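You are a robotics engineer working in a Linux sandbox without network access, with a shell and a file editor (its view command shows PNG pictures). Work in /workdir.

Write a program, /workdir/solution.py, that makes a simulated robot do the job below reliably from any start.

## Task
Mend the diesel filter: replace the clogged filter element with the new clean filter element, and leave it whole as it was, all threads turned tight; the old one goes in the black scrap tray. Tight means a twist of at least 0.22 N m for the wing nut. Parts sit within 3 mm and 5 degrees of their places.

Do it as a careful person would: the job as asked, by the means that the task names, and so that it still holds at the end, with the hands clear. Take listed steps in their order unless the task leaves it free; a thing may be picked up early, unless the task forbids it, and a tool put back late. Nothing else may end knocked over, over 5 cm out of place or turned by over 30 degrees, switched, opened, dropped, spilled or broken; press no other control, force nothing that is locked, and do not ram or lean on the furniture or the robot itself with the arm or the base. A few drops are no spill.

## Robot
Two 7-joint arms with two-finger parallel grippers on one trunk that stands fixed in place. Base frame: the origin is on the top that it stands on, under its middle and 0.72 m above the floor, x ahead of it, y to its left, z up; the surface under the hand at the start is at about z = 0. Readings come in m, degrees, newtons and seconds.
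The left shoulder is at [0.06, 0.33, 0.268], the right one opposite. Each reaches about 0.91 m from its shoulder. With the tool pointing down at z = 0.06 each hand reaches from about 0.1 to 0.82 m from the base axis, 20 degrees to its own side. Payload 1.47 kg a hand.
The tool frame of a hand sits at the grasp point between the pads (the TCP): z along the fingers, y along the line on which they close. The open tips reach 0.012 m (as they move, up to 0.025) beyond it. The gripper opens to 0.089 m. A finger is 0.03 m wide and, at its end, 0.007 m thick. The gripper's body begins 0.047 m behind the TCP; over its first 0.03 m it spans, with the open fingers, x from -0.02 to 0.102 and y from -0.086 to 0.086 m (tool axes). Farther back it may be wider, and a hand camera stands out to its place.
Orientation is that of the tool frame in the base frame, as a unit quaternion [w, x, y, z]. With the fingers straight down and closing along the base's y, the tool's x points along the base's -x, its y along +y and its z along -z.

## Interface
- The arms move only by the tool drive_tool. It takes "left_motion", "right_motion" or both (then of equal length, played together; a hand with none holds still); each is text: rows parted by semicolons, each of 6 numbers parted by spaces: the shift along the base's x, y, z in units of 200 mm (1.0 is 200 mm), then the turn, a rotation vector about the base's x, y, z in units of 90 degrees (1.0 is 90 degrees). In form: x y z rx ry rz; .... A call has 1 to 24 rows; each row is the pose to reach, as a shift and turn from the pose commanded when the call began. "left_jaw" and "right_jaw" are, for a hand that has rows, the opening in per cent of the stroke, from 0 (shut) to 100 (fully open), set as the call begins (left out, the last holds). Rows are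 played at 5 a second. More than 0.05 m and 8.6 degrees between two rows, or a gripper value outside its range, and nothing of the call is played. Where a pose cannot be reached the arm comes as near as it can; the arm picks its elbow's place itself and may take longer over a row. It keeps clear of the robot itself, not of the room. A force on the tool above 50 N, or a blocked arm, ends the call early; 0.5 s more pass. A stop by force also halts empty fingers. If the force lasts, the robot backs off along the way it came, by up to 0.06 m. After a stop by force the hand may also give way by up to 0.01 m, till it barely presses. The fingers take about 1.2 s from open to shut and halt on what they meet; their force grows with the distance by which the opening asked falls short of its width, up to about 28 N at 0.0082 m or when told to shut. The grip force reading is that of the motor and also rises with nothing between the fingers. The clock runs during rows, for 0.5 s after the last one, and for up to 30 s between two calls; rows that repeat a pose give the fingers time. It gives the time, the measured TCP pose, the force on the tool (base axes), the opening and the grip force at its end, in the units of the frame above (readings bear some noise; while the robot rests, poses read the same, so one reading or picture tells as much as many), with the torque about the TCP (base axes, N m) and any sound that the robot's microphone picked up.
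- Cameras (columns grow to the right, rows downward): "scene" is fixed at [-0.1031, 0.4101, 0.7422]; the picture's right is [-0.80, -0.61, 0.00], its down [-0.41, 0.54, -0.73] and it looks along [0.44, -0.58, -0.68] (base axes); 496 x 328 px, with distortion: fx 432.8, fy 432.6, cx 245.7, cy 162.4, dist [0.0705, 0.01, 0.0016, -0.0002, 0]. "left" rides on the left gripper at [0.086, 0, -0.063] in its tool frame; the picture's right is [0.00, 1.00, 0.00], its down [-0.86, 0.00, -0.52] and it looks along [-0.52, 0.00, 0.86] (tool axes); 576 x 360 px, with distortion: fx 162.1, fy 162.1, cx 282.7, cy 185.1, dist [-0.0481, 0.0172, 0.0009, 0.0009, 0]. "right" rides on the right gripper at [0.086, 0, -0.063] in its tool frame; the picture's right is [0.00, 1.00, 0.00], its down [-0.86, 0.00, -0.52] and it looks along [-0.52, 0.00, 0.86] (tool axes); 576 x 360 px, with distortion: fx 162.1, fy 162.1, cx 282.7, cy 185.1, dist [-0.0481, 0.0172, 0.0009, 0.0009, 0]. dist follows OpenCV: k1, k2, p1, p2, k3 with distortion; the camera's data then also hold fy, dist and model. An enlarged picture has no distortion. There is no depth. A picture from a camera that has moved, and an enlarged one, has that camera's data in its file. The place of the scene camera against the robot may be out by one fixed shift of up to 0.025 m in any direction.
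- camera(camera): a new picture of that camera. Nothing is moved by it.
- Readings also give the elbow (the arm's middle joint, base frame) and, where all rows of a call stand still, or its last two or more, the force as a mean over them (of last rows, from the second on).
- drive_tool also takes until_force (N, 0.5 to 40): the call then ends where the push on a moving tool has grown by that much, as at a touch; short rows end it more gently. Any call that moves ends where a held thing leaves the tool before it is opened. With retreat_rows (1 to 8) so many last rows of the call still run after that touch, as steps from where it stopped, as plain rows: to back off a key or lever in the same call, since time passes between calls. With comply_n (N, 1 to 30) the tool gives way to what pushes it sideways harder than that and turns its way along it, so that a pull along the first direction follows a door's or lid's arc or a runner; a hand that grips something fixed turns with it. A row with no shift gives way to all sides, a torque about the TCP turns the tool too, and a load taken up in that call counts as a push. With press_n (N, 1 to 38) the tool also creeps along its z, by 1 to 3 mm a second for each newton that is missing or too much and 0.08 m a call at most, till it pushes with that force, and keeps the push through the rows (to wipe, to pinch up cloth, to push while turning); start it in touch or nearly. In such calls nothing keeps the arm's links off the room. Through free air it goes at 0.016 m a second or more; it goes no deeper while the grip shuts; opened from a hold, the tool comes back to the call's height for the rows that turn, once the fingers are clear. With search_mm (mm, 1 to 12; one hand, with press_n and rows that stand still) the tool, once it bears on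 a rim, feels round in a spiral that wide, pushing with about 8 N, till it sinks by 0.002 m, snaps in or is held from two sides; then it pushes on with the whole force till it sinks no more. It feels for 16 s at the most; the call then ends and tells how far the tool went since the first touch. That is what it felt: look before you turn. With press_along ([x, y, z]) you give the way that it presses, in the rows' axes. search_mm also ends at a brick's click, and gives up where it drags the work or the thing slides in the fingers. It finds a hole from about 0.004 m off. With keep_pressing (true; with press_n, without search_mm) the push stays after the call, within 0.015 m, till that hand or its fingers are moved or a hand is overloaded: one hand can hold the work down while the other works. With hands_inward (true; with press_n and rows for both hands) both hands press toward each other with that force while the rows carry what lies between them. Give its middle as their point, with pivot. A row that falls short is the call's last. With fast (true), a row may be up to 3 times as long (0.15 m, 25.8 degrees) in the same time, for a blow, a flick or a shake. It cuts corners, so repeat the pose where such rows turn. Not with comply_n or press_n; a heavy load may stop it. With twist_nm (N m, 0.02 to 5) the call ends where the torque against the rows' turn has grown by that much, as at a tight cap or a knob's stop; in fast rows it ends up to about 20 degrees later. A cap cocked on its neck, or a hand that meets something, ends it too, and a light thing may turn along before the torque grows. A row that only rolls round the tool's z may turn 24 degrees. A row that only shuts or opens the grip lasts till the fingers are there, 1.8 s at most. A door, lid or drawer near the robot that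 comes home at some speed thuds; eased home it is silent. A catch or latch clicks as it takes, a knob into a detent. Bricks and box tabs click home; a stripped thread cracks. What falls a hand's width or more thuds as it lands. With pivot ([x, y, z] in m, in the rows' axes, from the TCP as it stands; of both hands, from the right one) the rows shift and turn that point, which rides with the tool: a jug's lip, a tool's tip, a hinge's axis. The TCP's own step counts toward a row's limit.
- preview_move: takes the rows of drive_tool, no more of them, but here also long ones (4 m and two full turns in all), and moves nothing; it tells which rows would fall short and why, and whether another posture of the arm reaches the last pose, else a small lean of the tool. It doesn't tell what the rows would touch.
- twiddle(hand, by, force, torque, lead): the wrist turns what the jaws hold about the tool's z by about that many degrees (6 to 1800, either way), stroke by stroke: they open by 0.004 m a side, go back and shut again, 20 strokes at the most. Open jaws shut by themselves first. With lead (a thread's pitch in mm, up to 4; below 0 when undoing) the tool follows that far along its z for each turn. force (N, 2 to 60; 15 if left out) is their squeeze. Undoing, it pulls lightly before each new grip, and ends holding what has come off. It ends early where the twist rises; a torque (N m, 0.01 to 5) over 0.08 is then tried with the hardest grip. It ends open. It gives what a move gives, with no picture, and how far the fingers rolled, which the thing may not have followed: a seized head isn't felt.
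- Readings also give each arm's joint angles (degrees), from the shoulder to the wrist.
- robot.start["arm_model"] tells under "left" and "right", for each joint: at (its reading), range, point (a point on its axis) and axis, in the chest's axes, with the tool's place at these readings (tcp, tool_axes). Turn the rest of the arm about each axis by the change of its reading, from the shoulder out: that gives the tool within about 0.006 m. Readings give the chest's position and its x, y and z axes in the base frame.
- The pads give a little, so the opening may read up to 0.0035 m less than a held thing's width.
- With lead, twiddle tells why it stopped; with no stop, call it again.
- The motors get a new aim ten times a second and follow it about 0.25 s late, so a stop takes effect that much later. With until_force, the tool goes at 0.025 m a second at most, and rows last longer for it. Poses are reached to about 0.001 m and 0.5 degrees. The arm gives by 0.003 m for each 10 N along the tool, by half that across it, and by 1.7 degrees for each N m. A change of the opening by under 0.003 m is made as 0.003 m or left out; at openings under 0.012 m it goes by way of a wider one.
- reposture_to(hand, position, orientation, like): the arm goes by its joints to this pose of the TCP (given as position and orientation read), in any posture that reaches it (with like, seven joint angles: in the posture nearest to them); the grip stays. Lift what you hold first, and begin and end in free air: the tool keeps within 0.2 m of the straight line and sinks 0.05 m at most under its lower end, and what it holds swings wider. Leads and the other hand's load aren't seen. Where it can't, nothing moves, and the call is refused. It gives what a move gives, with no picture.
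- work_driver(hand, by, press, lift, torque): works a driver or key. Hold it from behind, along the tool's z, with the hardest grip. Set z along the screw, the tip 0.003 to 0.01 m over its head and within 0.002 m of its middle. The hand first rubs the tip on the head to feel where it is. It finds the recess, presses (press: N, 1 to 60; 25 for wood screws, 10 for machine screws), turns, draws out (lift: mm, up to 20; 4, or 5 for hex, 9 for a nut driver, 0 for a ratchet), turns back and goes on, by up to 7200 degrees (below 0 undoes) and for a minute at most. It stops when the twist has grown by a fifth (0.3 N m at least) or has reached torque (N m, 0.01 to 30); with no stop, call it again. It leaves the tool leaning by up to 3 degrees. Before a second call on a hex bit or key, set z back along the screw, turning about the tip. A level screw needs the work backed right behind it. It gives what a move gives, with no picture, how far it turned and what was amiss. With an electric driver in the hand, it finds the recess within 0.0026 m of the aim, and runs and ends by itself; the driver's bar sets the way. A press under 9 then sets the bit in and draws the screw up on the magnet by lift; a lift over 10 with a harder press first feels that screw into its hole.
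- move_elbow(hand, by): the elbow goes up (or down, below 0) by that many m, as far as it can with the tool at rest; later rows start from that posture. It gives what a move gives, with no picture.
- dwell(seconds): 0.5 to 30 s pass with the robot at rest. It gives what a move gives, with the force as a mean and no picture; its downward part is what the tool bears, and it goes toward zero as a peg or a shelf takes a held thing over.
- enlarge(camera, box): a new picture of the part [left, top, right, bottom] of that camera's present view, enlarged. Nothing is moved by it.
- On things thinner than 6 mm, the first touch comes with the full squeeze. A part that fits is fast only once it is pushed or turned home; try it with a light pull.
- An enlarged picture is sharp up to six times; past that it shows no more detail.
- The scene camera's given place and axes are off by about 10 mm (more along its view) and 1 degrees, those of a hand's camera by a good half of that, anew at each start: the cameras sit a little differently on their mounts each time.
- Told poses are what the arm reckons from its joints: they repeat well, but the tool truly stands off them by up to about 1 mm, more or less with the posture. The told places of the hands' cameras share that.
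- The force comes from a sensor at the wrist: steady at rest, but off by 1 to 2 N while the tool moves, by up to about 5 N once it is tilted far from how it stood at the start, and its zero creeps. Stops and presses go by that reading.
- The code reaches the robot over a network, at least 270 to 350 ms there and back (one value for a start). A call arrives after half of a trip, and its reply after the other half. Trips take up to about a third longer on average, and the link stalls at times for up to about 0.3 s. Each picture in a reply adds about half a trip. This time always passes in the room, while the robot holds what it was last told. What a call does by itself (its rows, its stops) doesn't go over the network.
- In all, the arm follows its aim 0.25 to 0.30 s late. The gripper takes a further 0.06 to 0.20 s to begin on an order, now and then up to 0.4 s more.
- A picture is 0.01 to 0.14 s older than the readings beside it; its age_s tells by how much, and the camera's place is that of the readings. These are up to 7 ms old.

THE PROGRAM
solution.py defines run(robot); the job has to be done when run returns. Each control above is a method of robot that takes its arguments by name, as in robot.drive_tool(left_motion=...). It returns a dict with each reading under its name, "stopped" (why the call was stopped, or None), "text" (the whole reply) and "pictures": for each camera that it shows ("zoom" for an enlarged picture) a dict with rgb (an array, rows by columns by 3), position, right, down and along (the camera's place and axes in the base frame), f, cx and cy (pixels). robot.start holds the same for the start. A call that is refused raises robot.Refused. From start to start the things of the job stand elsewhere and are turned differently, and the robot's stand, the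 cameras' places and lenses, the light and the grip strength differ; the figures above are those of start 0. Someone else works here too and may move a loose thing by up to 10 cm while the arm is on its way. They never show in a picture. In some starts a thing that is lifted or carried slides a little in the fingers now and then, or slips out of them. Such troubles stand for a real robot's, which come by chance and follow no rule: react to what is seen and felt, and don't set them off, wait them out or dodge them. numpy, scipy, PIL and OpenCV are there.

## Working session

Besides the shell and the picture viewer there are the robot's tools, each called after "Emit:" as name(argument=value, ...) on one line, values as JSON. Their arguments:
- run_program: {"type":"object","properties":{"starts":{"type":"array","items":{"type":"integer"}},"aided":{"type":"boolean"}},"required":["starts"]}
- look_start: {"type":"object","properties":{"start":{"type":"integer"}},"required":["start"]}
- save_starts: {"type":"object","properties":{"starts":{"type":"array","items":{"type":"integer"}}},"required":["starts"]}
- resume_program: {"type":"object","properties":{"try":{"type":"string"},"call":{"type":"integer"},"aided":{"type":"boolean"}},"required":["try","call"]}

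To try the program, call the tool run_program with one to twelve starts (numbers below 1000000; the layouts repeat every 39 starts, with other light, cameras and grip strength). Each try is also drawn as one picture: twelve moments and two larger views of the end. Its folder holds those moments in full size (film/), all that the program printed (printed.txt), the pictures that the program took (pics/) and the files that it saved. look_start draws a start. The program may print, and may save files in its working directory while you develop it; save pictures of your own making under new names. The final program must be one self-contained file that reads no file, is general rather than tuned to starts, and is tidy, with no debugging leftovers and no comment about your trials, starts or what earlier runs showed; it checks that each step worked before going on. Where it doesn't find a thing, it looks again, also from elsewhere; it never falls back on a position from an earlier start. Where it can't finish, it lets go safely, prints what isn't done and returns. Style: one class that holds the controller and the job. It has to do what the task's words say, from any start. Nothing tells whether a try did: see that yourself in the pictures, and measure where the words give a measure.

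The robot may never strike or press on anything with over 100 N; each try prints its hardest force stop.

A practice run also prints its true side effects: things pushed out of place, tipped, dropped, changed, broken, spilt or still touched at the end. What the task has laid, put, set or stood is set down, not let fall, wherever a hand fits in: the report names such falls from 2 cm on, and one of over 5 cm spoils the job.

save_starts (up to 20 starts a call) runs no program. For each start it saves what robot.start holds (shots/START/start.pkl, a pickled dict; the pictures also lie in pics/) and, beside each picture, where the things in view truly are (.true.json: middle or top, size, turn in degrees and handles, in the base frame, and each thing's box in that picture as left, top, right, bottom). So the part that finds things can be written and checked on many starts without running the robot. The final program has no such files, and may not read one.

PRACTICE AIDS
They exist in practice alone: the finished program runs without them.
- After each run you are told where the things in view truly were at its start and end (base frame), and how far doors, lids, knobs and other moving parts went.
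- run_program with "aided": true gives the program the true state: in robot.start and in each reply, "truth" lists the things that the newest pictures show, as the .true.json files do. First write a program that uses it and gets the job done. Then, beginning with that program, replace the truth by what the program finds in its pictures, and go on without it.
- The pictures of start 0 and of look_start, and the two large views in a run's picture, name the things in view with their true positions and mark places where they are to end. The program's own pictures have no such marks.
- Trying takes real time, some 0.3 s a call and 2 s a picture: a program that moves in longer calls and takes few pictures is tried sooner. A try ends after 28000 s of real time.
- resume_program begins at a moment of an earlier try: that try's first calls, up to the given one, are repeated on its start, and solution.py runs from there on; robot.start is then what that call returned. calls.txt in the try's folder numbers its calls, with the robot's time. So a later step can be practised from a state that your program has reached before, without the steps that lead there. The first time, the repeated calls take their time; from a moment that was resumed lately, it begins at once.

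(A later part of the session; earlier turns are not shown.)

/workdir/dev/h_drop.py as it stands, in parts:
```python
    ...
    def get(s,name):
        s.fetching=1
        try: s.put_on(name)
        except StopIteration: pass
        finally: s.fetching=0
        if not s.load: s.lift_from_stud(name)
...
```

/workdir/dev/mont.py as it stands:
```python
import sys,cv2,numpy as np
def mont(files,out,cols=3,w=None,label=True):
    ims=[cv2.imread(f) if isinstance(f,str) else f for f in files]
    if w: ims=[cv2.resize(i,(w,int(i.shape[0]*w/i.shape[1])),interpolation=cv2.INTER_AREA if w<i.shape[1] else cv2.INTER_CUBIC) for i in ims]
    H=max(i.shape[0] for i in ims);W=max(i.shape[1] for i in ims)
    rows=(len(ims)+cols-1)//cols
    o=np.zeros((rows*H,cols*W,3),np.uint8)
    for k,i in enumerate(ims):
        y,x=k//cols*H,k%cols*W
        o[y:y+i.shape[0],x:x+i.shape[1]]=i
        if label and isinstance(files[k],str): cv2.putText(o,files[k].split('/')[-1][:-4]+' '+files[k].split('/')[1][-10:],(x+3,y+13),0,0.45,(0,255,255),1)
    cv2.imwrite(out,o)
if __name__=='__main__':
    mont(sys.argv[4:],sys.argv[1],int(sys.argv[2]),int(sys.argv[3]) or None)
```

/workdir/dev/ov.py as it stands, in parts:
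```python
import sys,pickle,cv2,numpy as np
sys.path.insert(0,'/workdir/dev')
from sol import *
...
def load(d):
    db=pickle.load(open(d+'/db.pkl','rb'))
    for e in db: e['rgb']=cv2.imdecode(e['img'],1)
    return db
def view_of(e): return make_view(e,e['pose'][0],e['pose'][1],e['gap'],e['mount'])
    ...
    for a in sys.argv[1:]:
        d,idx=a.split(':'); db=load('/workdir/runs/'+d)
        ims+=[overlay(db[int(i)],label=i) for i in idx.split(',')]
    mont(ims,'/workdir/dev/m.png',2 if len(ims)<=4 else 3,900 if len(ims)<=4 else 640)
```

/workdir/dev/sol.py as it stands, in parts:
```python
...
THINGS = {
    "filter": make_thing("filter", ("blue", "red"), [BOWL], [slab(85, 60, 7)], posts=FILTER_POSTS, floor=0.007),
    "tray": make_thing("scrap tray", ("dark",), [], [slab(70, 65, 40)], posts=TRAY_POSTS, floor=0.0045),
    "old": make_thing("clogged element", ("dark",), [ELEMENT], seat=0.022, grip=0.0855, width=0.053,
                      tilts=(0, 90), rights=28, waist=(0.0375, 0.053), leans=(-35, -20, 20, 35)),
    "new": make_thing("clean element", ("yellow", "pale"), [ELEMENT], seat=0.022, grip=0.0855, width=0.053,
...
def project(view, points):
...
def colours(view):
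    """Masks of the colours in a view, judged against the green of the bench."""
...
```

Emit:
run_program(starts=[0,3,4,7,8,10,15,5,11,16,21,29], aided=true)

```text
start 0: the program ran to its end; ended at 1347 s after 684 calls; force stops 0; side effects: none; picture: runs/024_start0/film.png
truly, at the start (base frame, m): filter bowl middle [0.197, 0.002, 0.076], turned -107.0 degrees; clean filter element middle [0.344, 0.205, 0.038], turned 158.0 degrees; filter lid middle [0.197, 0.002, 0.091], turned -107.0 degrees; wing nut middle [0.197, 0.002, 0.147], turned -107.0 degrees; scrap top [0.273, -0.27, 0.004], turned -109.0 degrees; leaflet middle [0.632, -0.092, 0.133], turned -88.0 degrees; black scrap tray middle [0.273, -0.27, 0.02], turned -109.0 degrees
truly, at the end (base frame, m): filter bowl middle [0.206, 0.012, 0.076], turned -107.0 degrees; clean filter element middle [0.401, 0.02, 0.038], turned 155.0 degrees; filter lid middle [0.206, 0.012, 0.091], turned -109.0 degrees; wing nut middle [0.521, -0.135, 0.012], turned 126.0 degrees; scrap top [0.273, -0.27, 0.004], turned -109.0 degrees; black scrap tray middle [0.273, -0.27, 0.02], turned -109.0 degrees

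start 3: the program ran to its end; ended at 706 s after 377 calls; force stops 0; side effects: none; picture: runs/024_start3/film.png
truly, at the start (base frame, m): filter bowl middle [0.196, -0.031, 0.076], turned -140.0 degrees; clean filter element middle [0.286, 0.177, 0.038], turned -66.0 degrees; filter lid middle [0.196, -0.031, 0.091], turned -140.0 degrees; wing nut middle [0.196, -0.031, 0.147], turned -140.0 degrees; scrap top [0.249, -0.294, 0.004], turned -85.0 degrees; black scrap tray middle [0.249, -0.294, 0.02], turned -85.0 degrees; leaflet middle [0.623, -0.004, 0.133], turned -75.0 degrees
truly, at the end (base frame, m): filter bowl middle [0.196, -0.031, 0.076], turned -140.0 degrees; clean filter element middle [0.361, 0.09, 0.038], turned -92.0 degrees; filter lid middle [0.196, -0.031, 0.091], turned -140.0 degrees; wing nut middle [0.125, -0.001, 0.009], turned 71.0 degrees; scrap top [0.249, -0.294, 0.004], turned -85.0 degrees; leaflet middle [0.623, -0.004, 0.133], turned -75.0 degrees

start 4: the program ran to its end; ended at 595 s after 310 calls; force stops 0; side effects: ff nut is still touched; picture: runs/024_start4/film.png
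truly, at the start (base frame, m): filter bowl middle [0.162, 0.014, 0.076], turned -106.0 degrees; clean filter element middle [0.347, 0.088, 0.038], turned -55.0 degrees; filter lid middle [0.162, 0.014, 0.091], turned -106.0 degrees; wing nut middle [0.162, 0.014, 0.147], turned -106.0 degrees; scrap top [0.369, -0.241, 0.004], turned -99.0 degrees; black scrap tray middle [0.369, -0.241, 0.02], turned -99.0 degrees; leaflet middle [0.63, 0.038, 0.133], turned -106.0 degrees
truly, at the end (base frame, m): filter bowl middle [0.162, 0.014, 0.076], turned -106.0 degrees; clean filter element middle [0.347, 0.088, 0.038], turned -55.0 degrees; filter lid middle [0.162, 0.014, 0.091], turned -106.0 degrees; wing nut middle [0.387, 0.223, 0.196], turned 73.0 degrees; scrap top [0.369, -0.241, 0.004], turned -99.0 degrees; leaflet middle [0.63, 0.038, 0.133], turned -106.0 degrees

start 7: the program ran to its end; ended at 442 s after 240 calls; force stops 0; side effects: none; picture: runs/024_start7/film.png
truly, at the start (base frame, m): filter bowl middle [0.236, -0.167, 0.076], turned -5.0 degrees; clean filter element middle [0.196, 0.006, 0.038], turned 75.0 degrees; filter lid middle [0.236, -0.167, 0.091], turned -5.0 degrees; wing nut middle [0.236, -0.167, 0.147], turned -5.0 degrees; scrap top [0.325, -0.495, 0.004], turned -119.0 degrees; leaflet middle [0.583, -0.311, 0.133], turned -106.0 degrees; black scrap tray middle [0.325, -0.495, 0.02], turned -119.0 degrees
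truly, at the end (base frame, m): filter bowl middle [0.243, -0.145, 0.076], turned -4.0 degrees; clean filter element middle [0.196, 0.006, 0.038], turned 75.0 degrees; filter lid middle [0.243, -0.145, 0.091], turned 4.0 degrees; wing nut middle [0.436, -0.17, 0.012], turned 129.0 degrees; scrap top [0.325, -0.495, 0.004], turned -119.0 degrees; leaflet middle [0.583, -0.311, 0.133], turned -106.0 degrees; black scrap tray middle [0.325, -0.495, 0.02], turned -119.0 degrees

start 8: the program ran to its end; ended at 623 s after 316 calls; force stops 0; side effects: ff bowl is still touched; picture: runs/024_start8/film.png
truly, at the start (base frame, m): filter bowl middle [0.195, 0.075, 0.076], turned -64.0 degrees; clean filter element middle [0.37, 0.116, 0.038], turned 147.0 degrees; filter lid middle [0.195, 0.075, 0.091], turned -64.0 degrees; wing nut middle [0.195, 0.075, 0.147], turned -64.0 degrees; scrap top [0.222, -0.18, 0.004], turned -60.0 degrees; leaflet middle [0.588, 0.024, 0.133], turned -109.0 degrees; black scrap tray middle [0.222, -0.18, 0.02], turned -60.0 degrees
truly, at the end (base frame, m): filter bowl middle [0.195, 0.075, 0.076], turned -64.0 degrees; clean filter element middle [0.37, 0.116, 0.038], turned 147.0 degrees; brass clamp cup middle [0.244, 0.132, 0.014], turned -76.0 degrees; filter lid middle [0.401, -0.26, 0.045], turned -133.0 degrees; wing nut middle [0.341, -0.049, 0.012], turned -146.0 degrees; clogged filter element middle [0.196, 0.075, 0.06], turned -64.0 degrees; scrap top [0.222, -0.18, 0.004], turned -60.0 degrees; black scrap tray middle [0.222, -0.18, 0.02], turned -60.0 degrees; leaflet middle [0.59, 0.024, 0.133], turned -108.0 degrees

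start 10: the program ran to its end; ended at 1029 s after 523 calls; force stops 0; side effects: ff cup was dropped, not set down; picture: runs/024_start10/film.png
truly, at the start (base frame, m): filter bowl middle [0.178, -0.041, 0.076], turned -82.0 degrees; clean filter element middle [0.267, 0.15, 0.038], turned -166.0 degrees; filter lid middle [0.178, -0.041, 0.091], turned -82.0 degrees; wing nut middle [0.178, -0.041, 0.147], turned -82.0 degrees; scrap top [0.23, -0.233, 0.004], turned -80.0 degrees; leaflet middle [0.551, -0.128, 0.133], turned -93.0 degrees; black scrap tray middle [0.23, -0.233, 0.02], turned -80.0 degrees
truly, at the end (base frame, m): filter bowl middle [0.178, -0.041, 0.076], turned -82.0 degrees; clean filter element middle [0.267, 0.15, 0.038], turned -166.0 degrees; brass clamp cup middle [0.37, -0.109, 0.008], turned 146.0 degrees; filter lid middle [0.351, -0.391, 0.045], turned -172.0 degrees; wing nut middle [0.361, 0.052, 0.012], turned -138.0 degrees; clogged filter element middle [0.178, -0.041, 0.06], turned -82.0 degrees; scrap top [0.231, -0.242, 0.004], turned -82.0 degrees; leaflet middle [0.554, -0.128, 0.133], turned -93.0 degrees; black scrap tray middle [0.231, -0.242, 0.02], turned -82.0 degrees

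start 15: the program ran to its end; ended at 493 s after 262 calls; force stops 0; side effects: ff bowl is still touched; picture: runs/024_start15/film.png
truly, at the start (base frame, m): filter bowl middle [0.171, -0.006, 0.076], turned -134.0 degrees; clean filter element middle [0.335, 0.15, 0.038], turned 2.0 degrees; filter lid middle [0.171, -0.006, 0.091], turned -134.0 degrees; wing nut middle [0.171, -0.006, 0.147], turned -134.0 degrees; scrap top [0.254, -0.297, 0.004], turned -94.0 degrees; leaflet middle [0.571, 0.079, 0.133], turned -96.0 degrees; black scrap tray middle [0.254, -0.297, 0.02], turned -94.0 degrees
truly, at the end (base frame, m):

start 5: the program ran to its end; ended at 541 s after 297 calls; force stops 0; side effects: none; picture: runs/024_start5/film.png
truly, at the start (base frame, m): filter bowl middle [0.196, -0.139, 0.076], turned -92.0 degrees; clean filter element middle [0.215, 0.03, 0.038], turned -29.0 degrees; filter lid middle [0.196, -0.139, 0.091], turned -92.0 degrees; wing nut middle [0.196, -0.139, 0.147], turned -92.0 degrees; scrap top [0.319, -0.341, 0.004], turned -60.0 degrees; leaflet middle [0.586, -0.134, 0.133], turned -76.0 degrees; black scrap tray middle [0.319, -0.341, 0.02], turned -60.0 degrees
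truly, at the end (base frame, m): filter bowl middle [0.196, -0.139, 0.076], turned -92.0 degrees; clean filter element middle [0.215, 0.03, 0.038], turned -29.0 degrees; brass clamp cup middle [0.196, -0.139, 0.105], turned -92.0 degrees; filter lid middle [0.13, 0.133, 0.036], turned -100.0 degrees; wing nut middle [0.339, 0.01, 0.012], turned -128.0 degrees; clogged filter element middle [0.196, -0.139, 0.06], turned -92.0 degrees; scrap top [0.319, -0.341, 0.004], turned -60.0 degrees

start 11: the program ran to its end; ended at 487 s after 246 calls; force stops 2, the hardest at 50 N; side effects: none; picture: runs/024_start11/film.png
truly, at the start (base frame, m): filter bowl middle [0.212, -0.012, 0.076], turned -74.0 degrees; clean filter element middle [0.161, 0.148, 0.038], turned -39.0 degrees; filter lid middle [0.212, -0.012, 0.091], turned -74.0 degrees; wing nut middle [0.212, -0.012, 0.147], turned -74.0 degrees; scrap top [0.241, -0.246, 0.004], turned -59.0 degrees; leaflet middle [0.555, -0.101, 0.133], turned -89.0 degrees; black scrap tray middle [0.241, -0.246, 0.02], turned -59.0 degrees
truly, at the end (base frame, m): filter bowl middle [0.212, -0.012, 0.076], turned -75.0 degrees; clean filter element middle [0.161, 0.148, 0.038], turned -39.0 degrees; brass clamp cup middle [0.212, -0.012, 0.105], turned -75.0 degrees; filter lid middle [0.302, -0.598, 0.035], turned 136.0 degrees; wing nut middle [0.361, 0.13, 0.012], turned -94.0 degrees; clogged filter element middle [0.212, -0.012, 0.06], turned -75.0 degrees; scrap top [0.231, -0.244, 0.004], turned -58.0 degrees; black scrap tray middle [0.231, -0.244, 0.02], turned -58.0 degrees

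start 16: the program ran to its end; ended at 281 s after 167 calls; force stops 0; side effects: ff lid is still touched; picture: runs/024_start16/film.png
truly, at the start (base frame, m): filter bowl middle [0.291, -0.255, 0.076], turned -135.0 degrees; clean filter element middle [0.221, -0.08, 0.038], turned -107.0 degrees; filter lid middle [0.291, -0.255, 0.091], turned -135.0 degrees; wing nut middle [0.291, -0.255, 0.147], turned -135.0 degrees; scrap top [0.236, -0.474, 0.004], turned -81.0 degrees; leaflet middle [0.629, -0.318, 0.133], turned -95.0 degrees; black scrap tray middle [0.236, -0.474, 0.02], turned -81.0 degrees
truly, at the end (base frame, m): filter bowl middle [0.289, -0.253, 0.076], turned -134.0 degrees; clean filter element middle [0.334, -0.342, 0.027], turned -60.0 degrees; filter lid middle [0.289, -0.253, 0.091], turned -134.0 degrees; wing nut middle [0.289, -0.253, 0.147], turned -134.0 degrees; scrap top [0.236, -0.474, 0.004], turned -81.0 degrees; black scrap tray middle [0.236, -0.474, 0.02], turned -81.0 degrees; leaflet middle [0.63, -0.318, 0.133], turned -95.0 degrees

start 21: the program ran to its end; ended at 668 s after 358 calls; force stops 0; side effects: none; picture: runs/024_start21/film.png
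truly, at the start (base frame, m): filter bowl middle [0.181, -0.02, 0.076], turned -89.0 degrees; clean filter element middle [0.199, 0.153, 0.038], turned 100.0 degrees; filter lid middle [0.181, -0.02, 0.091], turned -89.0 degrees; wing nut middle [0.181, -0.02, 0.147], turned -89.0 degrees; scrap top [0.252, -0.232, 0.004], turned -118.0 degrees; leaflet middle [0.517, -0.095, 0.133], turned -73.0 degrees; black scrap tray middle [0.252, -0.232, 0.02], turned -118.0 degrees
truly, at the end (base frame, m): filter bowl middle [0.181, -0.02, 0.076], turned -89.0 degrees; clean filter element middle [0.28, 0.159, 0.026], turned 156.0 degrees; brass clamp cup middle [0.301, -0.45, 0.008], turned -176.0 degrees; filter lid middle [0.191, -0.52, 0.045], turned 131.0 degrees; wing nut middle [0.4, -0.37, 0.012], turned -176.0 degrees; clogged filter element middle [0.26, -0.216, 0.042], turned -129.0 degrees; scrap top [0.252, -0.232, 0.004], turned -118.0 degrees; leaflet middle [0.517, -0.095, 0.133], turned -73.0 degrees; black scrap tray middle [0.252, -0.232, 0.02], turned -118.0 degrees

start 29: the program ran to its end; ended at 608 s after 323 calls; force stops 0; side effects: ff scrap is still touched; picture: runs/024_start29/film.png
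truly, at the start (base frame, m): filter bowl middle [0.221, 0.056, 0.076], turned -108.0 degrees; clean filter element middle [0.406, 0.138, 0.038], turned 87.0 degrees; filter lid middle [0.221, 0.056, 0.091], turned -108.0 degrees; wing nut middle [0.221, 0.056, 0.147], turned -108.0 degrees; scrap top [0.206, -0.189, 0.004], turned -117.0 degrees; leaflet middle [0.692, -0.115, 0.133], turned -89.0 degrees
truly, at the end (base frame, m): filter bowl middle [0.221, 0.056, 0.076], turned -108.0 degrees; clean filter element middle [0.406, 0.138, 0.038], turned 87.0 degrees; brass clamp cup middle [0.411, -0.179, 0.008], turned -146.0 degrees; filter lid middle [0.481, 0.031, 0.045], turned -129.0 degrees; wing nut middle [0.381, -0.299, 0.012], turned -151.0 degrees; clogged filter element middle [0.243, -0.199, 0.031], turned -60.0 degrees; scrap top [0.214, -0.206, 0.004], turned -123.0 degrees; black scrap tray middle [0.214, -0.206, 0.02], turned -123.0 degrees; leaflet middle [0.692, -0.115, 0.133], turned -89.0 degrees
```

```bash
cd /workdir; for s in 0 3 4 7 8 10 15; do echo "== $s"; grep -E "LIES|RECOVERED|FAIL|STOP|REFUSED|Error|could not|END" runs/024_start$s/log.txt | grep -v "s.attempt" | cut -c1-150 | sed 's/ p=.*//' | awk '{k=$3$4$5$6$7$8; if(k!=p)print; p=k}'; done
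```

```text
== 0
 335 #184 LIES nut ([0.266, -0.064, 0.008], 122, 105.0, '[69.3 -67.0 8.0]')
 365 #198    FAIL pick_up the open fingers have met something
 648 #332  FAIL put_on the wing nut does not come to its seat
 862 #430 RECOVERED
 872 #435 LIES nut ([0.502, 0.202, 0.008], 122, -47.0, '[305.3 199.0 8.0]')
1003 #502 RECOVERED
1016 #509 LIES nut ([0.403, 0.094, 0.009], 90, -122.0, '[206.5 91.3 9.0]')
1047 #524    FAIL pick_up the fingers have missed their hold
1121 #559 RECOVERED
1133 #566 LIES nut ([0.521, -0.135, 0.012], 0, 126.0, '[324.5 -137.7 12.0]')
1185 #597  FAIL put_on the wing nut is not to be seen
1282 #650    FAIL pick_up the wing nut is not where it was
1338 #680    FAIL pick_up there is no room to take the wing nut
    raise RuntimeError(f"there is no room to take the {thing.label}")
END real 1353 cpu 163 elbow-wall 0.2 right use 445 elbow-dev 0.088 right calibrate_camera 26
== 3
 333 #182 LIES nut ([0.402, -0.105, 0.012], 0, -131.0, '[206.4 -73.9 12.0]')
 366 #199 RECOVERED
 377 #206 LIES nut ([0.318, -0.136, 0.012], 0, -107.0, '[122.4 -104.9 12.0]')
 409 #222 RECOVERED
 418 #227 LIES nut ([0.125, -0.001, 0.009], 90, 71.0, '[-70.6 30.1 9.0]')
 512 #276    FAIL pick_up the wing nut is not where it was
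 560 #302  FAIL put_on the wing nut is not to be seen
    raise RuntimeError(f"the {THINGS[name].label} is not to be seen")
RuntimeError: the wing nut is not to be seen
END real 798 cpu 105 elbow-wall 0.167 right put_on 207 elbow-dev 0.102 right put_on 242
== 4
 326 #176 LIES nut ([0.235, 0.231, 0.012], 0, 105.0, '[73.7 217.9 12.0]')
 364 #193 RECOVERED
 374 #199 LIES nut ([0.278, 0.135, 0.012], 0, -174.0, '[116.7 121.9 12.0]')
 415 #218 RECOVERED
 425 #223 LIES nut ([0.195, 0.234, 0.008], 122, -19.0, '[33.7 220.9 8.0]')
 580 #299    FAIL set_down the arm could not follow its way
Trying again: the arm could not follow its way.
 582 #301  FAIL back_off the arm could not follow its way
Trying again: the arm could not follow its way.
 584 #303  FAIL back_off the arm could not follow its way
Trying again: the arm could not follow its way.
 593 #307    REFUSED reposture_to reposture_to was refused: it found no way there; nothing moved
 593 #307    FAIL set_down reposture_to was refused: it found no way there; nothing moved
 595 #308    REFUSED reposture_to reposture_to was refused: it found no way there; nothing moved
 595 #308    FAIL set_down reposture_to was refused: it found no way there; nothing moved
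    raise RuntimeError(f"{control} was refused: {refusal}") from refusal
RuntimeError: reposture_to was refused: it found no way there; nothing moved
END real 693 cpu 51 elbow-wall 0.21 right use 234 elbow-dev 0.31 left set_down 299
== 7
 368 #202 LIES nut ([0.473, 0.046, 0.009], 90, 43.0, '[237.9 212.5 9.0]')
 428 #228    FAIL set_down the arm could not follow its way
Trying again: the arm could not follow its way.
 432 #231  FAIL back_off the arm could not follow its way
Trying again: the arm could not follow its way.
 435 #234  FAIL back_off the arm could not follow its way
Trying again: the arm could not follow its way.
 439 #237  FAIL back_off the arm could not follow its way
Trying again: the arm could not follow its way.
 442 #240  FAIL back_off the arm could not follow its way
    raise RuntimeError(stopped or "the arm could not follow its way")
RuntimeError: the arm could not follow its way
END real 570 cpu 33 elbow-wall 0.309 right back_off 231 elbow-dev 0.341 right back_off 231
== 8
 466 #242 LIES cup ([0.448, -0.014, 0.008], 0, 7.0, '[253.0 -88.6 8.0]')
 501 #258    FAIL pick_up the open fingers have met something
 521 #268 RECOVERED
 535 #275 LIES cup ([0.244, 0.132, 0.014], 17, -76.0, '[49.0 57.4 14.0]')
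 561 #288    FAIL pick_up the open fingers have met something
    raise RuntimeError("the open fingers have met something")
RuntimeError: the open fingers have met something
END real 715 cpu 30 elbow-wall 0.145 right put_on 250 elbow-dev 0.074 right survey 27
== 10
 420 #220   STOP stopped in row 4 (right hand): the held thing left the tool; the commanded pose is now the measured one
 420 #220   FAIL lift_from_stud the part has slipped from the fingers
 476 #250    FAIL pick_up the fingers have missed their hold
 484 #254    FAIL pick_up the clamp cup is not where it was
 543 #284 LIES cup ([0.217, 0.066, 0.012], 14, -90.0, '[39.6 107.7 12.0]')
 614 #320 RECOVERED
 627 #327 LIES cup ([0.429, 0.049, 0.008], 0, -169.0, '[251.6 90.7 8.0]')
 664 #347 RECOVERED
 678 #354 LIES cup ([0.314, -0.048, 0.014], 122, 66.0, '[136.6 -6.3 14.0]')
 730 #378    FAIL set_down the arm could not follow its way
Trying again: the arm could not follow its way.
 734 #380  FAIL back_off the arm could not follow its way
Trying again: the arm could not follow its way.
 760 #392 RECOVERED
 771 #399 LIES cup ([0.278, -0.063, 0.014], 122, -67.0, '[100.6 -21.3 14.0]')
 871 #443    FAIL set_down the arm could not follow its way
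Trying again: the arm could not follow its way.
 875 #445  FAIL back_off the arm could not follow its way
Trying again: the arm could not follow its way.
 905 #460 RECOVERED
 916 #467 LIES cup ([0.36, -0.099, 0.008], 0, -139.0, '[182.6 -57.3 8.0]')
 957 #488 RECOVERED
 970 #495 LIES cup ([0.248, -0.14, 0.008], 0, 92.0, '[70.6 -98.3 8.0]')
1005 #514 RECOVERED
END real 1026 cpu 42 elbow-wall 0.147 right calibrate_camera 56 elbow-dev 0.245 right back_off 447
== 15
 417 #225 LIES cup None
 442 #238    FAIL pick_up the open fingers have met something
    raise RuntimeError("the open fingers have met something")
RuntimeError: the open fingers have met something
END real 619 cpu 27 elbow-wall 0.233 right calibrate_camera 25 elbow-dev 0.075 right calibrate_camera 21
```

```bash
cd /workdir && f(){ awk -v a=$2 -v b=$3 '$1>=a && $1<=b && $2~/^#/' runs/024_start$1/log.txt | grep -vE "NO s=|choose|use |fetch|recognise" | cut -c1-${4:-165}; }; f 0 335 470; echo; f 7 385 432 190
```

```text
 335 #182 KEY heard thud
 335 #184 LIES nut ([0.266, -0.064, 0.008], 122, 105.0, '[69.3 -67.0 8.0]')
 335 #184 put_on nut
 349 #193     fit[39] nut ok s=0.60 c=0.64 [275.9 -61.5 14.1] y-76 t123 err=[0.5 0.2 -0.2] tilt=122
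 349 #193    easiest right [264.2 -64.4 24.1] roll 38 tilt 0 merit -26
 349 #193    easiest left [264.2 -64.4 24.1] roll -77 tilt 0 merit -28
 349 #193     easiest right [264.2 -64.4 24.1] roll 38 tilt 0 merit -26
 349 #193     easiest right [264.2 -64.4 24.1] roll 38 tilt 0 merit -26
 349 #193     easiest right [264.2 -64.4 24.1] roll 38 tilt 0 merit -26
 349 #193   pick_up nut
 349 #193      easiest right [264.2 -64.4 24.1] roll 38 tilt 0 merit -26
 358 #196      fit[40] nut ok s=0.55 c=0.71 [274.7 -61.8 14.1] y-76 t123 err=[-0.6 -0.2 -0.2] tilt=122
 365 #198      feel 3 to z 24.1 TOUCH p=[263.6 -64.5 26.6] yaw=-165 roll=38 tilt=0 F=[ 0.4 -0.3  0.7] Tz=0.02 gap=70.4 j3=7
 365 #198    FAIL pick_up the open fingers have met something p=[263.6 -64.5 26.6] yaw=-165 roll=38 tilt=0 F=[ 0.4 -0.3  0.7] Tz=0.02 gap=70.4 j3=7
 365 #198 back_off
 370 #200 put_on nut
 370 #200    easiest right [263.1 -64.8 24.1] roll 38 tilt 0 merit -28
 370 #200    easiest left [263.1 -64.8 24.1] roll -77 tilt 0 merit -30
 370 #200     easiest right [263.1 -64.8 24.1] roll 38 tilt 0 merit -28
 370 #200     easiest right [263.1 -64.8 24.1] roll 38 tilt 0 merit -28
 370 #200     easiest right [263.1 -64.8 24.1] roll 38 tilt 0 merit -28
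 370 #200   pick_up nut
 370 #200      easiest right [263.1 -64.8 24.1] roll 38 tilt 0 merit -28
 374 #203      fit[41] nut ok s=0.54 c=0.71 [274.9 -61.5 14.1] y-76 t123 err=[-0.4 0.1 -0.2] tilt=122
 381 #205      feel 3 to z 24.1 TOUCH p=[263.5 -63.3 26.7] yaw=-166 roll=38 tilt=-0 F=[ 0.3 -0.1  1.5] Tz=0.02 gap=69.9 j3=10
 381 #205    FAIL pick_up the open fingers have met something p=[263.5 -63.3 26.7] yaw=-166 roll=38 tilt=-0 F=[ 0.3 -0.1  1.5] Tz=0.02 gap=69.9 j3=10
 381 #205 back_off
 386 #207 put_on nut
 386 #207    easiest right [263.2 -64.5 24.1] roll 38 tilt 0 merit -28
 386 #207    easiest left [263.2 -64.5 24.1] roll -77 tilt 0 merit -29
 386 #207     easiest right [263.2 -64.5 24.1] roll 38 tilt 0 merit -28
 386 #207     easiest right [263.2 -64.5 24.1] roll 38 tilt 0 merit -28
 386 #207     easiest right [263.2 -64.5 24.1] roll 38 tilt 0 merit -28
 386 #207   pick_up nut
 386 #207      easiest right [263.2 -64.5 24.1] roll 38 tilt 0 merit -28
 390 #210      fit[42] nut ok s=0.55 c=0.71 [274.8 -61.6 14.1] y-75 t123 err=[-0.6 -0.1 -0.2] tilt=122
 397 #212      feel 3 to z 24.1 TOUCH p=[263.1 -63.9 27.1] yaw=-165 roll=38 tilt=0 F=[0.  0.4 0.9] Tz=0.00 gap=69.9 j3=12
 397 #212    FAIL pick_up the open fingers have met something p=[263.1 -63.9 27.1] yaw=-165 roll=38 tilt=0 F=[0.  0.4 0.9] Tz=0.00 gap=69.9 j3=12
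 397 #212 back_off
 401 #214 put_on nut
 401 #214    easiest right [259.8 -65.5 27.8] roll 38 tilt -20 merit -28
 401 #214    easiest left [259.8 -65.5 27.8] roll -78 tilt -20 merit -30
 401 #214     easiest right [259.8 -65.5 27.8] roll 38 tilt -20 merit -28
 401 #214     easiest right [259.8 -65.5 27.8] roll 38 tilt -20 merit -28
 401 #214     easiest right [259.8 -65.5 27.8] roll 38 tilt -20 merit -28
 401 #214   pick_up nut
 401 #214      easiest right [259.8 -65.5 27.8] roll 38 tilt -20 merit -28
 407 #218      fit[43] nut ok s=0.59 c=0.61 [274.6 -61.8 14.1] y-75 t123 err=[-0.8 -0.2 -0.2] tilt=122
 414 #220      feel 3 to z 27.8 free p=[260.0 -65.9 28.1] yaw=-166 roll=39 tilt=-20 F=[0.7 0.3 0.6] Tz=0.01 gap=69.9 j3=8
 417 #221      shut p=[260.5 -65.1 30.1] yaw=-165 roll=38 tilt=-20 F=[1.  0.6 7.6] Tz=0.05 gap=46.0 j3=8
 418 #222  set_aside
 418 #222     easiest right [399.3 20.2 31.4] roll -70 tilt -33 merit 39
 418 #222   set_down
 431 #226      feel 6 to z 51.4 free p=[399.9 20.9 51.3] yaw=-64 roll=-70 tilt=-33 F=[ 0.7 -0.1  0. ] Tz=-0.03 gap=46.0 j3=11
 434 #227      feel 2.5 to z 23.4 TOUCH p=[398.9 20.7 31.6] yaw=-64 roll=-70 tilt=-33 F=[0.8 0.1 0.3] Tz=-0.05 gap=46.0 j3=10
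 437 #230      fit[44] nut ok s=0.69 c=0.61 [396.2 26.8 14.1] y25 t123 err=[0.3 -0.9 -0.2] tilt=122
 437 #230    easiest right [401.3 15.9 24.1] roll -70 tilt 0 merit 17
 437 #230    easiest left [402.0 14.6 28.4] roll 22 tilt -33 merit 26
 437 #230     easiest right [401.3 15.9 24.1] roll -70 tilt 0 merit 17
 437 #230   pick_up nut
 437 #230      easiest right [401.3 15.9 24.1] roll -70 tilt 0 merit 17
 445 #234      fit[45] nut ok s=0.52 c=0.75 [396.1 27.2 14.1] y26 t123 err=[0.2 -0.5 -0.2] tilt=122
 452 #236      feel 3 to z 24.1 free p=[401.8 16.4 24.1] yaw=-64 roll=-71 tilt=0 F=[0.7 0.  0.2] Tz=0.01 gap=69.7 j3=11
 454 #237      shut p=[401.8 16.3 24.1] yaw=-64 roll=-71 tilt=-0 F=[ 0.4 -0.1  0.5] Tz=0.01 gap=46.0 j3=11
 455 #238  set_aside
 455 #238     easiest right [397.5 26.1 24.1] roll -69 tilt -33 merit 32
 455 #238   set_down
 465 #242      feel 6 to z 44.1 free p=[397.5 26.1 44.5] yaw=-64 roll=-69 tilt=-33 F=[ 0.6 -0.2 -0.1] Tz=-0.02 gap=46.0 j3=12
 467 #243      feel 2.5 to z 16.1 TOUCH p=[398.1 26.8 28.1] yaw=-64 roll=-69 tilt=-33 F=[ 0.8 -0.2  0.7] Tz=-0.04 gap=46.0 j3=12

 393 #215      fit[55] nut ok s=0.51 c=0.62 [465.0 54.3 9.0] y43 t90 err=[-0.1 -0.0 -0.0] tilt=90
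 400 #217      feel 3 to z 24.1 free p=[475.0 44.2 24.4] yaw=-227 roll=89 tilt=0 F=[ 0.1 -0.2  0.3] Tz=0.00 gap=70.0 j3=14
 403 #218      shut p=[474.9 44.1 24.3] yaw=-227 roll=89 tilt=0 F=[ 0.2 -0.2  0.7] Tz=-0.01 gap=44.8 j3=14
 404 #219  set_aside
 404 #219     easiest right [429.0 -174.5 24.5] roll 0 tilt 60 merit -6
 404 #219   set_down
 415 #223      swung p=[428.7 -174.6 212.3] yaw=-157 roll=0 tilt=60 F=[-0.8 -1.   0.7] Tz=0.08 gap=44.8 j3=1 [ 21.8 -19.    1.  178.2  -0.3 -39.4   0.5]
 421 #225      feel 6 to z 44.5 free p=[429.8 -173.8 44.9] yaw=-157 roll=0 tilt=60 F=[-0.8 -0.7  0.7] Tz=0.04 gap=44.8 j3=1
 423 #226      feel 2.5 to z 16.5 TOUCH p=[428.9 -174.2 24.7] yaw=-157 roll=0 tilt=60 F=[-0.8 -1.5  1.6] Tz=0.13 gap=44.8 j3=1
 428 #228    KEY right hand out of reach, approached as far as the arm can row 3 (row 3: the arm would meet the robot's body; short by 0.003 m and 0.0 degrees)
 428 #228    KEY the right wrist leant on something, up to 17 N 
 428 #228    FAIL set_down the arm could not follow its way p=[388.3 -192.3 51.2] yaw=-157 roll=-0 tilt=60 F=[-1.1 -1.3  0.7] Tz=0.10 gap=65.2 j3=55
 428 #228 back_off
 430 #230  elbow [-48.7  86.6  54.8 170.9  -2.8 -94.6 -76.9]
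 432 #231  KEY right hand out of reach, approached as far as the arm can row 1 (row 1: the arm would meet the robot's body; short by 0.017 m and 0.0 degrees)
 432 #231  FAIL back_off the arm could not follow its way p=[388.4 -192.0 53.6] yaw=-157 roll=-0 tilt=60 F=[-0.7 -1.   0.7] Tz=0.08 gap=85.3 j3=56
 432 #231 back_off
```

```bash
cd /workdir && f(){ awk -v a=$2 -v b=$3 '$1>=a && $1<=b && $2~/^#/' runs/024_start$1/log.txt | grep -vE "NO s=|choose|use |fetch|recognise|easiest left|back_off|put_on|pick_up [a-z]*$" | uniq -f2 | cut -c1-${4:-150}; }; f 10 420 520; echo; f 8 535 562; echo; f 15 417 443; echo; f 3 418 513
```

```text
 420 #220   STOP stopped in row 4 (right hand): the held thing left the tool; the commanded pose is now the measured one
 420 #220   FAIL lift_from_stud the part has slipped from the fingers p=[177.0 -41.4 198.4] yaw=-110 roll=-2 tilt=-0 F=[-0.1  0.2 -0.3] Tz=0.01 gap=0.
 423 #222 take_off cup
 427 #225    fit[47] cup ok s=0.55 c=0.90 [177.4 -41.6 97.7] y98 t0 err=[-0.6 -0.6 0.7] tilt=0
 427 #225  lift_from_stud cup
 431 #228     fit[48] filter ok s=0.65 c=0.20 [177.4 -41.7 0.0] y97 t0 err=[-0.6 -0.7 -0.0] tilt=0
 431 #228     fit[48] cup ok s=0.51 c=0.91 [177.4 -41.7 97.5] y98 t0 err=[-0.6 -0.7 0.5] tilt=0
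 437 #230     feel 3 to z 127.0 free p=[177.8 -40.6 126.6] yaw=-110 roll=-2 tilt=-0 F=[-0.2  0.3 -0.3] Tz=0.01 gap=44.0 j3=21
 440 #232     shut p=[177.4 -42.0 127.3] yaw=-110 roll=-2 tilt=0 F=[0.1 0.8 0.5] Tz=0.00 gap=22.8 j3=21
 440 #233     fit[49] cup ok s=0.49 c=0.69 [177.3 -42.3 97.0] y97 t0 err=[-0.7 -1.3 0.0] tilt=0
 440 #233     load [-0.4 0.1 30.3]
 443 #234     feel 15 to z 142.3 free p=[177.1 -42.7 142.1] yaw=-110 roll=-2 tilt=0 F=[-0.2  0.6 -1.1] Tz=0.01 gap=22.8 j3=20
 445 #235  set_aside
 445 #235     easiest right [369.6 -109.8 30.4] roll -110 tilt 0 merit 30
 445 #235   set_down
 456 #239      feel 6 to z 50.4 free p=[369.5 -109.9 50.4] yaw=-35 roll=-110 tilt=0 F=[-0.2  0.3 -1. ] Tz=0.02 gap=22.8 j3=-13
 458 #240      feel 2.5 to z 22.4 TOUCH p=[369.9 -109.5 30.2] yaw=-35 roll=-110 tilt=0 F=[-0.2  0.3 -0.3] Tz=0.02 gap=22.8 j3=-12
 462 #243      fit[50] cup ok s=0.75 c=0.98 [369.7 -109.6 0.0] y1 t0 err=[-0.3 -0.6 0.0] tilt=0
 462 #243      fit[50] cup ok s=0.39 c=0.91 [367.5 -108.1 7.4] y176 t174 err=[-1.6 1.0 -8.5] tilt=0
 462 #243    easiest right [369.7 -109.6 30.0] roll -116 tilt 0 merit 29
 462 #243     easiest right [369.7 -109.6 30.0] roll -116 tilt 0 merit 29
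 462 #243      easiest right [369.7 -109.6 30.0] roll -116 tilt 0 merit 29
 468 #247      fit[51] cup ok s=0.74 c=0.98 [369.7 -109.5 0.0] y-0 t0 err=[-0.3 -0.5 0.0] tilt=0
 468 #247      fit[51] cup ok s=0.52 c=0.95 [368.1 -109.4 7.0] y-178 t177 err=[-2.0 -0.8 -9.0] tilt=0
 474 #249      feel 3 to z 30.0 free p=[369.7 -109.6 29.9] yaw=-30 roll=-114 tilt=-0 F=[ 0.   0.4 -0.2] Tz=0.00 gap=48.4 j3=-11
 476 #250      shut p=[369.7 -109.4 30.1] yaw=-30 roll=-114 tilt=-0 F=[ 0.   0.4 -0.3] Tz=0.00 gap=0.0 j3=-11
 476 #250    FAIL pick_up the fingers have missed their hold p=[369.7 -109.4 30.1] yaw=-30 roll=-114 tilt=-0 F=[ 0.   0.4 -0.3] Tz=0.00 gap=0.0 j3=-11
 481 #252    easiest right [369.7 -109.5 30.0] roll -114 tilt 0 merit 29
 481 #252     easiest right [369.7 -109.5 30.0] roll -114 tilt 0 merit 29
 481 #252      easiest right [369.7 -109.5 30.0] roll -114 tilt 0 merit 29
 484 #254    FAIL pick_up the clamp cup is not where it was p=[370.2 -110.3 84.9] yaw=-30 roll=-114 tilt=-0 F=[ 0.   0.4 -0.1] Tz=0.01 gap=48.8 j3=-13
 495 #259  elbow [ 63.2 -32.9   3.8 140.5   2.   72.3  -4.1]
 503 #265     fit[55] cup ok s=0.83 c=0.96 [405.5 -72.1 0.0] y-0 t0 err=[-0.5 -2.1 0.0] tilt=0
 503 #265     fit[55] cup ok s=0.49 c=0.94 [405.4 -73.8 18.9] y148 t123 err=[2.9 1.9 6.6] tilt=0
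 503 #265     fit[55] cup ok s=0.69 c=0.92 [405.3 -73.0 16.0] y180 t180 err=[-0.7 -3.0 0.0] tilt=0
 503 #265    easiest right [405.5 -72.1 30.0] roll -133 tilt 0 merit 1
 503 #265     easiest right [405.5 -72.1 30.0] roll -133 tilt 0 merit 1
 503 #265      easiest right [405.5 -72.1 30.0] roll -133 tilt 0 merit 1
 515 #269      fit[56] cup ok s=0.75 c=0.98 [406.1 -70.9 0.0] y-1 t0 err=[0.1 -0.9 0.0] tilt=0
 515 #269      fit[56] cup ok s=0.48 c=0.92 [403.0 -71.5 9.6] y178 t176 err=[-3.0 -2.1 -6.3] tilt=0

 535 #273 KEY heard thud
 535 #275 LIES cup ([0.244, 0.132, 0.014], 17, -76.0, '[49.0 57.4 14.0]')
 547 #283     fit[60] cup ok s=0.83 c=0.94 [241.8 132.6 3.4] y-2 t17 err=[-0.1 1.6 -3.0] tilt=17
 547 #283     fit[60] cup ok s=0.49 c=0.86 [247.3 124.9 18.9] y-175 t123 err=[2.7 -0.4 0.6] tilt=17
 547 #283     fit[60] cup ok s=0.49 c=0.89 [245.1 128.0 16.0] y178 t180 err=[1.1 -4.0 -6.0] tilt=17
 547 #283    easiest right [242.3 132.8 22.2] roll 43 tilt 0 merit -15
 547 #283     easiest right [242.3 132.8 22.2] roll 43 tilt 0 merit -15
 547 #283      easiest right [242.3 132.8 22.2] roll 43 tilt 0 merit -15
 555 #286      fit[61] cup ok s=0.69 c=0.94 [241.5 130.3 5.5] y-2 t17 err=[-0.4 -0.8 -0.8] tilt=17
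 555 #286      fit[61] cup ok s=0.35 c=0.91 [243.8 131.4 16.0] y-180 t180 err=[-0.2 -0.6 -6.0] tilt=17
 561 #288      feel 3 to z 24.5 TOUCH p=[241.7 130.9 27.8] yaw=-157 roll=45 tilt=0 F=[-0.3 -0.5  1.2] Tz=0.00 gap=65.2 j3=22
 561 #288    FAIL pick_up the open fingers have met something p=[241.7 130.9 27.8] yaw=-157 roll=45 tilt=0 F=[-0.3 -0.5  1.2] Tz=0.00 gap=65.2 j3=22

 417 #223 KEY heard thud
 417 #225 LIES cup None
 429 #233     fit[40] cup ok s=0.42 c=0.34 [251.3 54.6 0.0] y-0 t0 
 429 #233     fit[40] cup ok s=0.84 c=0.33 [256.8 47.3 18.9] y-142 t123 
 429 #233     fit[40] cup ok s=0.84 c=0.35 [255.1 49.5 16.0] y-178 t180 
 429 #233    easiest right [255.1 49.5 24.7] roll 21 tilt 0 merit -7
 429 #233     easiest right [255.1 49.5 24.7] roll 21 tilt 0 merit -7
 429 #233      easiest right [255.1 49.5 24.7] roll 21 tilt 0 merit -7
 436 #236      fit[41] cup ok s=0.67 c=0.97 [254.8 48.4 16.0] y-179 t180 
 442 #238      feel 3 to z 24.7 TOUCH p=[255.4 48.5 27.9] yaw=-138 roll=21 tilt=-0 F=[-0.3  0.8  0.1] Tz=-0.02 gap=65.3 j3=14
 442 #238    FAIL pick_up the open fingers have met something p=[255.4 48.5 27.9] yaw=-138 roll=21 tilt=-0 F=[-0.3  0.8  0.1] Tz=-0.02 gap=65.3 j3=14

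 418 #225 KEY heard thud
 418 #227 LIES nut ([0.125, -0.001, 0.009], 90, 71.0, '[-70.6 30.1 9.0]')
 431 #234     fit[45] nut ok s=0.36 c=1.02 [242.6 211.0 9.0] y115 t90 err=[128.1 216.8 -0.0] tilt=90
 453 #243  elbow [ 27.9 -36.3 -15.3 115.5  -9.2 100.   13.8]
 460 #248  elbow [ 28.  -33.8 -15.  108.7  -8.6 104.4  13.2]
 472 #256    easiest right [255.7 217.0 24.1] roll 46 tilt 0 merit -30
 472 #256     easiest right [255.7 217.0 24.1] roll 46 tilt 0 merit -30
 472 #256     easiest right [255.7 217.0 24.1] roll 46 tilt 0 merit 33
 472 #256      easiest right [292.1 170.7 85.5] roll -4 tilt 0 merit 35
 481 #259      fit[60] new ok s=0.82 c=0.95 [285.8 176.6 0.0] y0 t0 err=[-0.2 -0.4 -0.5] tilt=0
 486 #261      feel 3 to z 85.5 free p=[285.5 176.6 85.3] yaw=-110 roll=-4 tilt=0 F=[ 0.4 -0.3  0.6] Tz=0.01 gap=78.0 j3=16
 488 #262      shut p=[285.6 176.7 85.7] yaw=-110 roll=-4 tilt=0 F=[ 0.2 -0.4  0.8] Tz=0.01 gap=52.4 j3=16
 488 #263      fit[61] new ok s=0.78 c=0.86 [285.5 176.7 -0.0] y0 t0 err=[-0.5 -0.3 -0.5] tilt=0
 488 #263      load [-0.2 -0.2 85.7]
 490 #264   set_aside
 490 #264      easiest right [360.3 90.0 85.8] roll 10 tilt 0 merit 35
 490 #264    set_down
 500 #268       feel 6 to z 105.8 free p=[360.3 90.2 105.9] yaw=-136 roll=10 tilt=-0 F=[ 0.2 -0.4 -0.2] Tz=0.00 gap=52.4 j3=12
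 503 #269       feel 2.5 to z 77.8 TOUCH p=[360.6 90.0 85.8] yaw=-136 roll=10 tilt=-0 F=[ 0.  -0.4  1.1] Tz=0.01 gap=52.4 j3=12
 506 #272       fit[62] new ok s=0.82 c=0.91 [360.5 89.9 0.0] y-1 t0 err=[-0.5 -0.1 -0.5] tilt=0
 506 #272      easiest right [255.7 217.0 24.1] roll 46 tilt 0 merit 33
 512 #276    FAIL pick_up the wing nut is not where it was p=[255.5 216.8 78.4] yaw=-155 roll=45 tilt=0 F=[ 0.  -0.3  0.6] Tz=0.00 gap=69.6 j3=15
```

```bash
cd /workdir && cat > dev/t14.py <<'E'
import sys; sys.path.insert(0,'/workdir/dev')
from ov import *
NM={'nut':'wing nut','lid':'filter lid','cup':'brass clamp cup','new':'clean filter element','old':'clogged filter element'}
ims=[]
for a in sys.argv[1:]:
    d,t0,t1,name,x,y=a.split(':'); db=load('/workdir/runs/'+d); p=np.array([float(x),float(y),0.01])
    for i,e in enumerate(db):
        if float(t0)<e['t']<float(t1) and e.get('dist') is not None:
            v=view_of(e); u,w=project(v,p).round().astype(int)
            im=cv2.copyMakeBorder(e['rgb'][...,::-1],200,200,200,200,0)[w+160:w+240,u+160:u+240]
            m=cv2.copyMakeBorder(colours(v)[THINGS[name].colours[0]]*255,200,200,200,200,0)[w+160:w+240,u+160:u+240]
            if im.shape[:2]!=(80,80): continue
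            im=cv2.resize(np.hstack([im,np.dstack([m]*3)]),None,fx=4,fy=4,interpolation=cv2.INTER_NEAREST); cv2.putText(im,'%s %d'%(d[4:],i),(3,15),0,0.5,(0,255,255),1); ims.append(im)
mont(ims,'/workdir/dev/m.png',3,560)
E
python3 dev/t14.py 024_start3:419:473:nut:0.125:-0.001 024_start0:1134:1186:nut:0.521:-0.135
```

```text
(no output)
```

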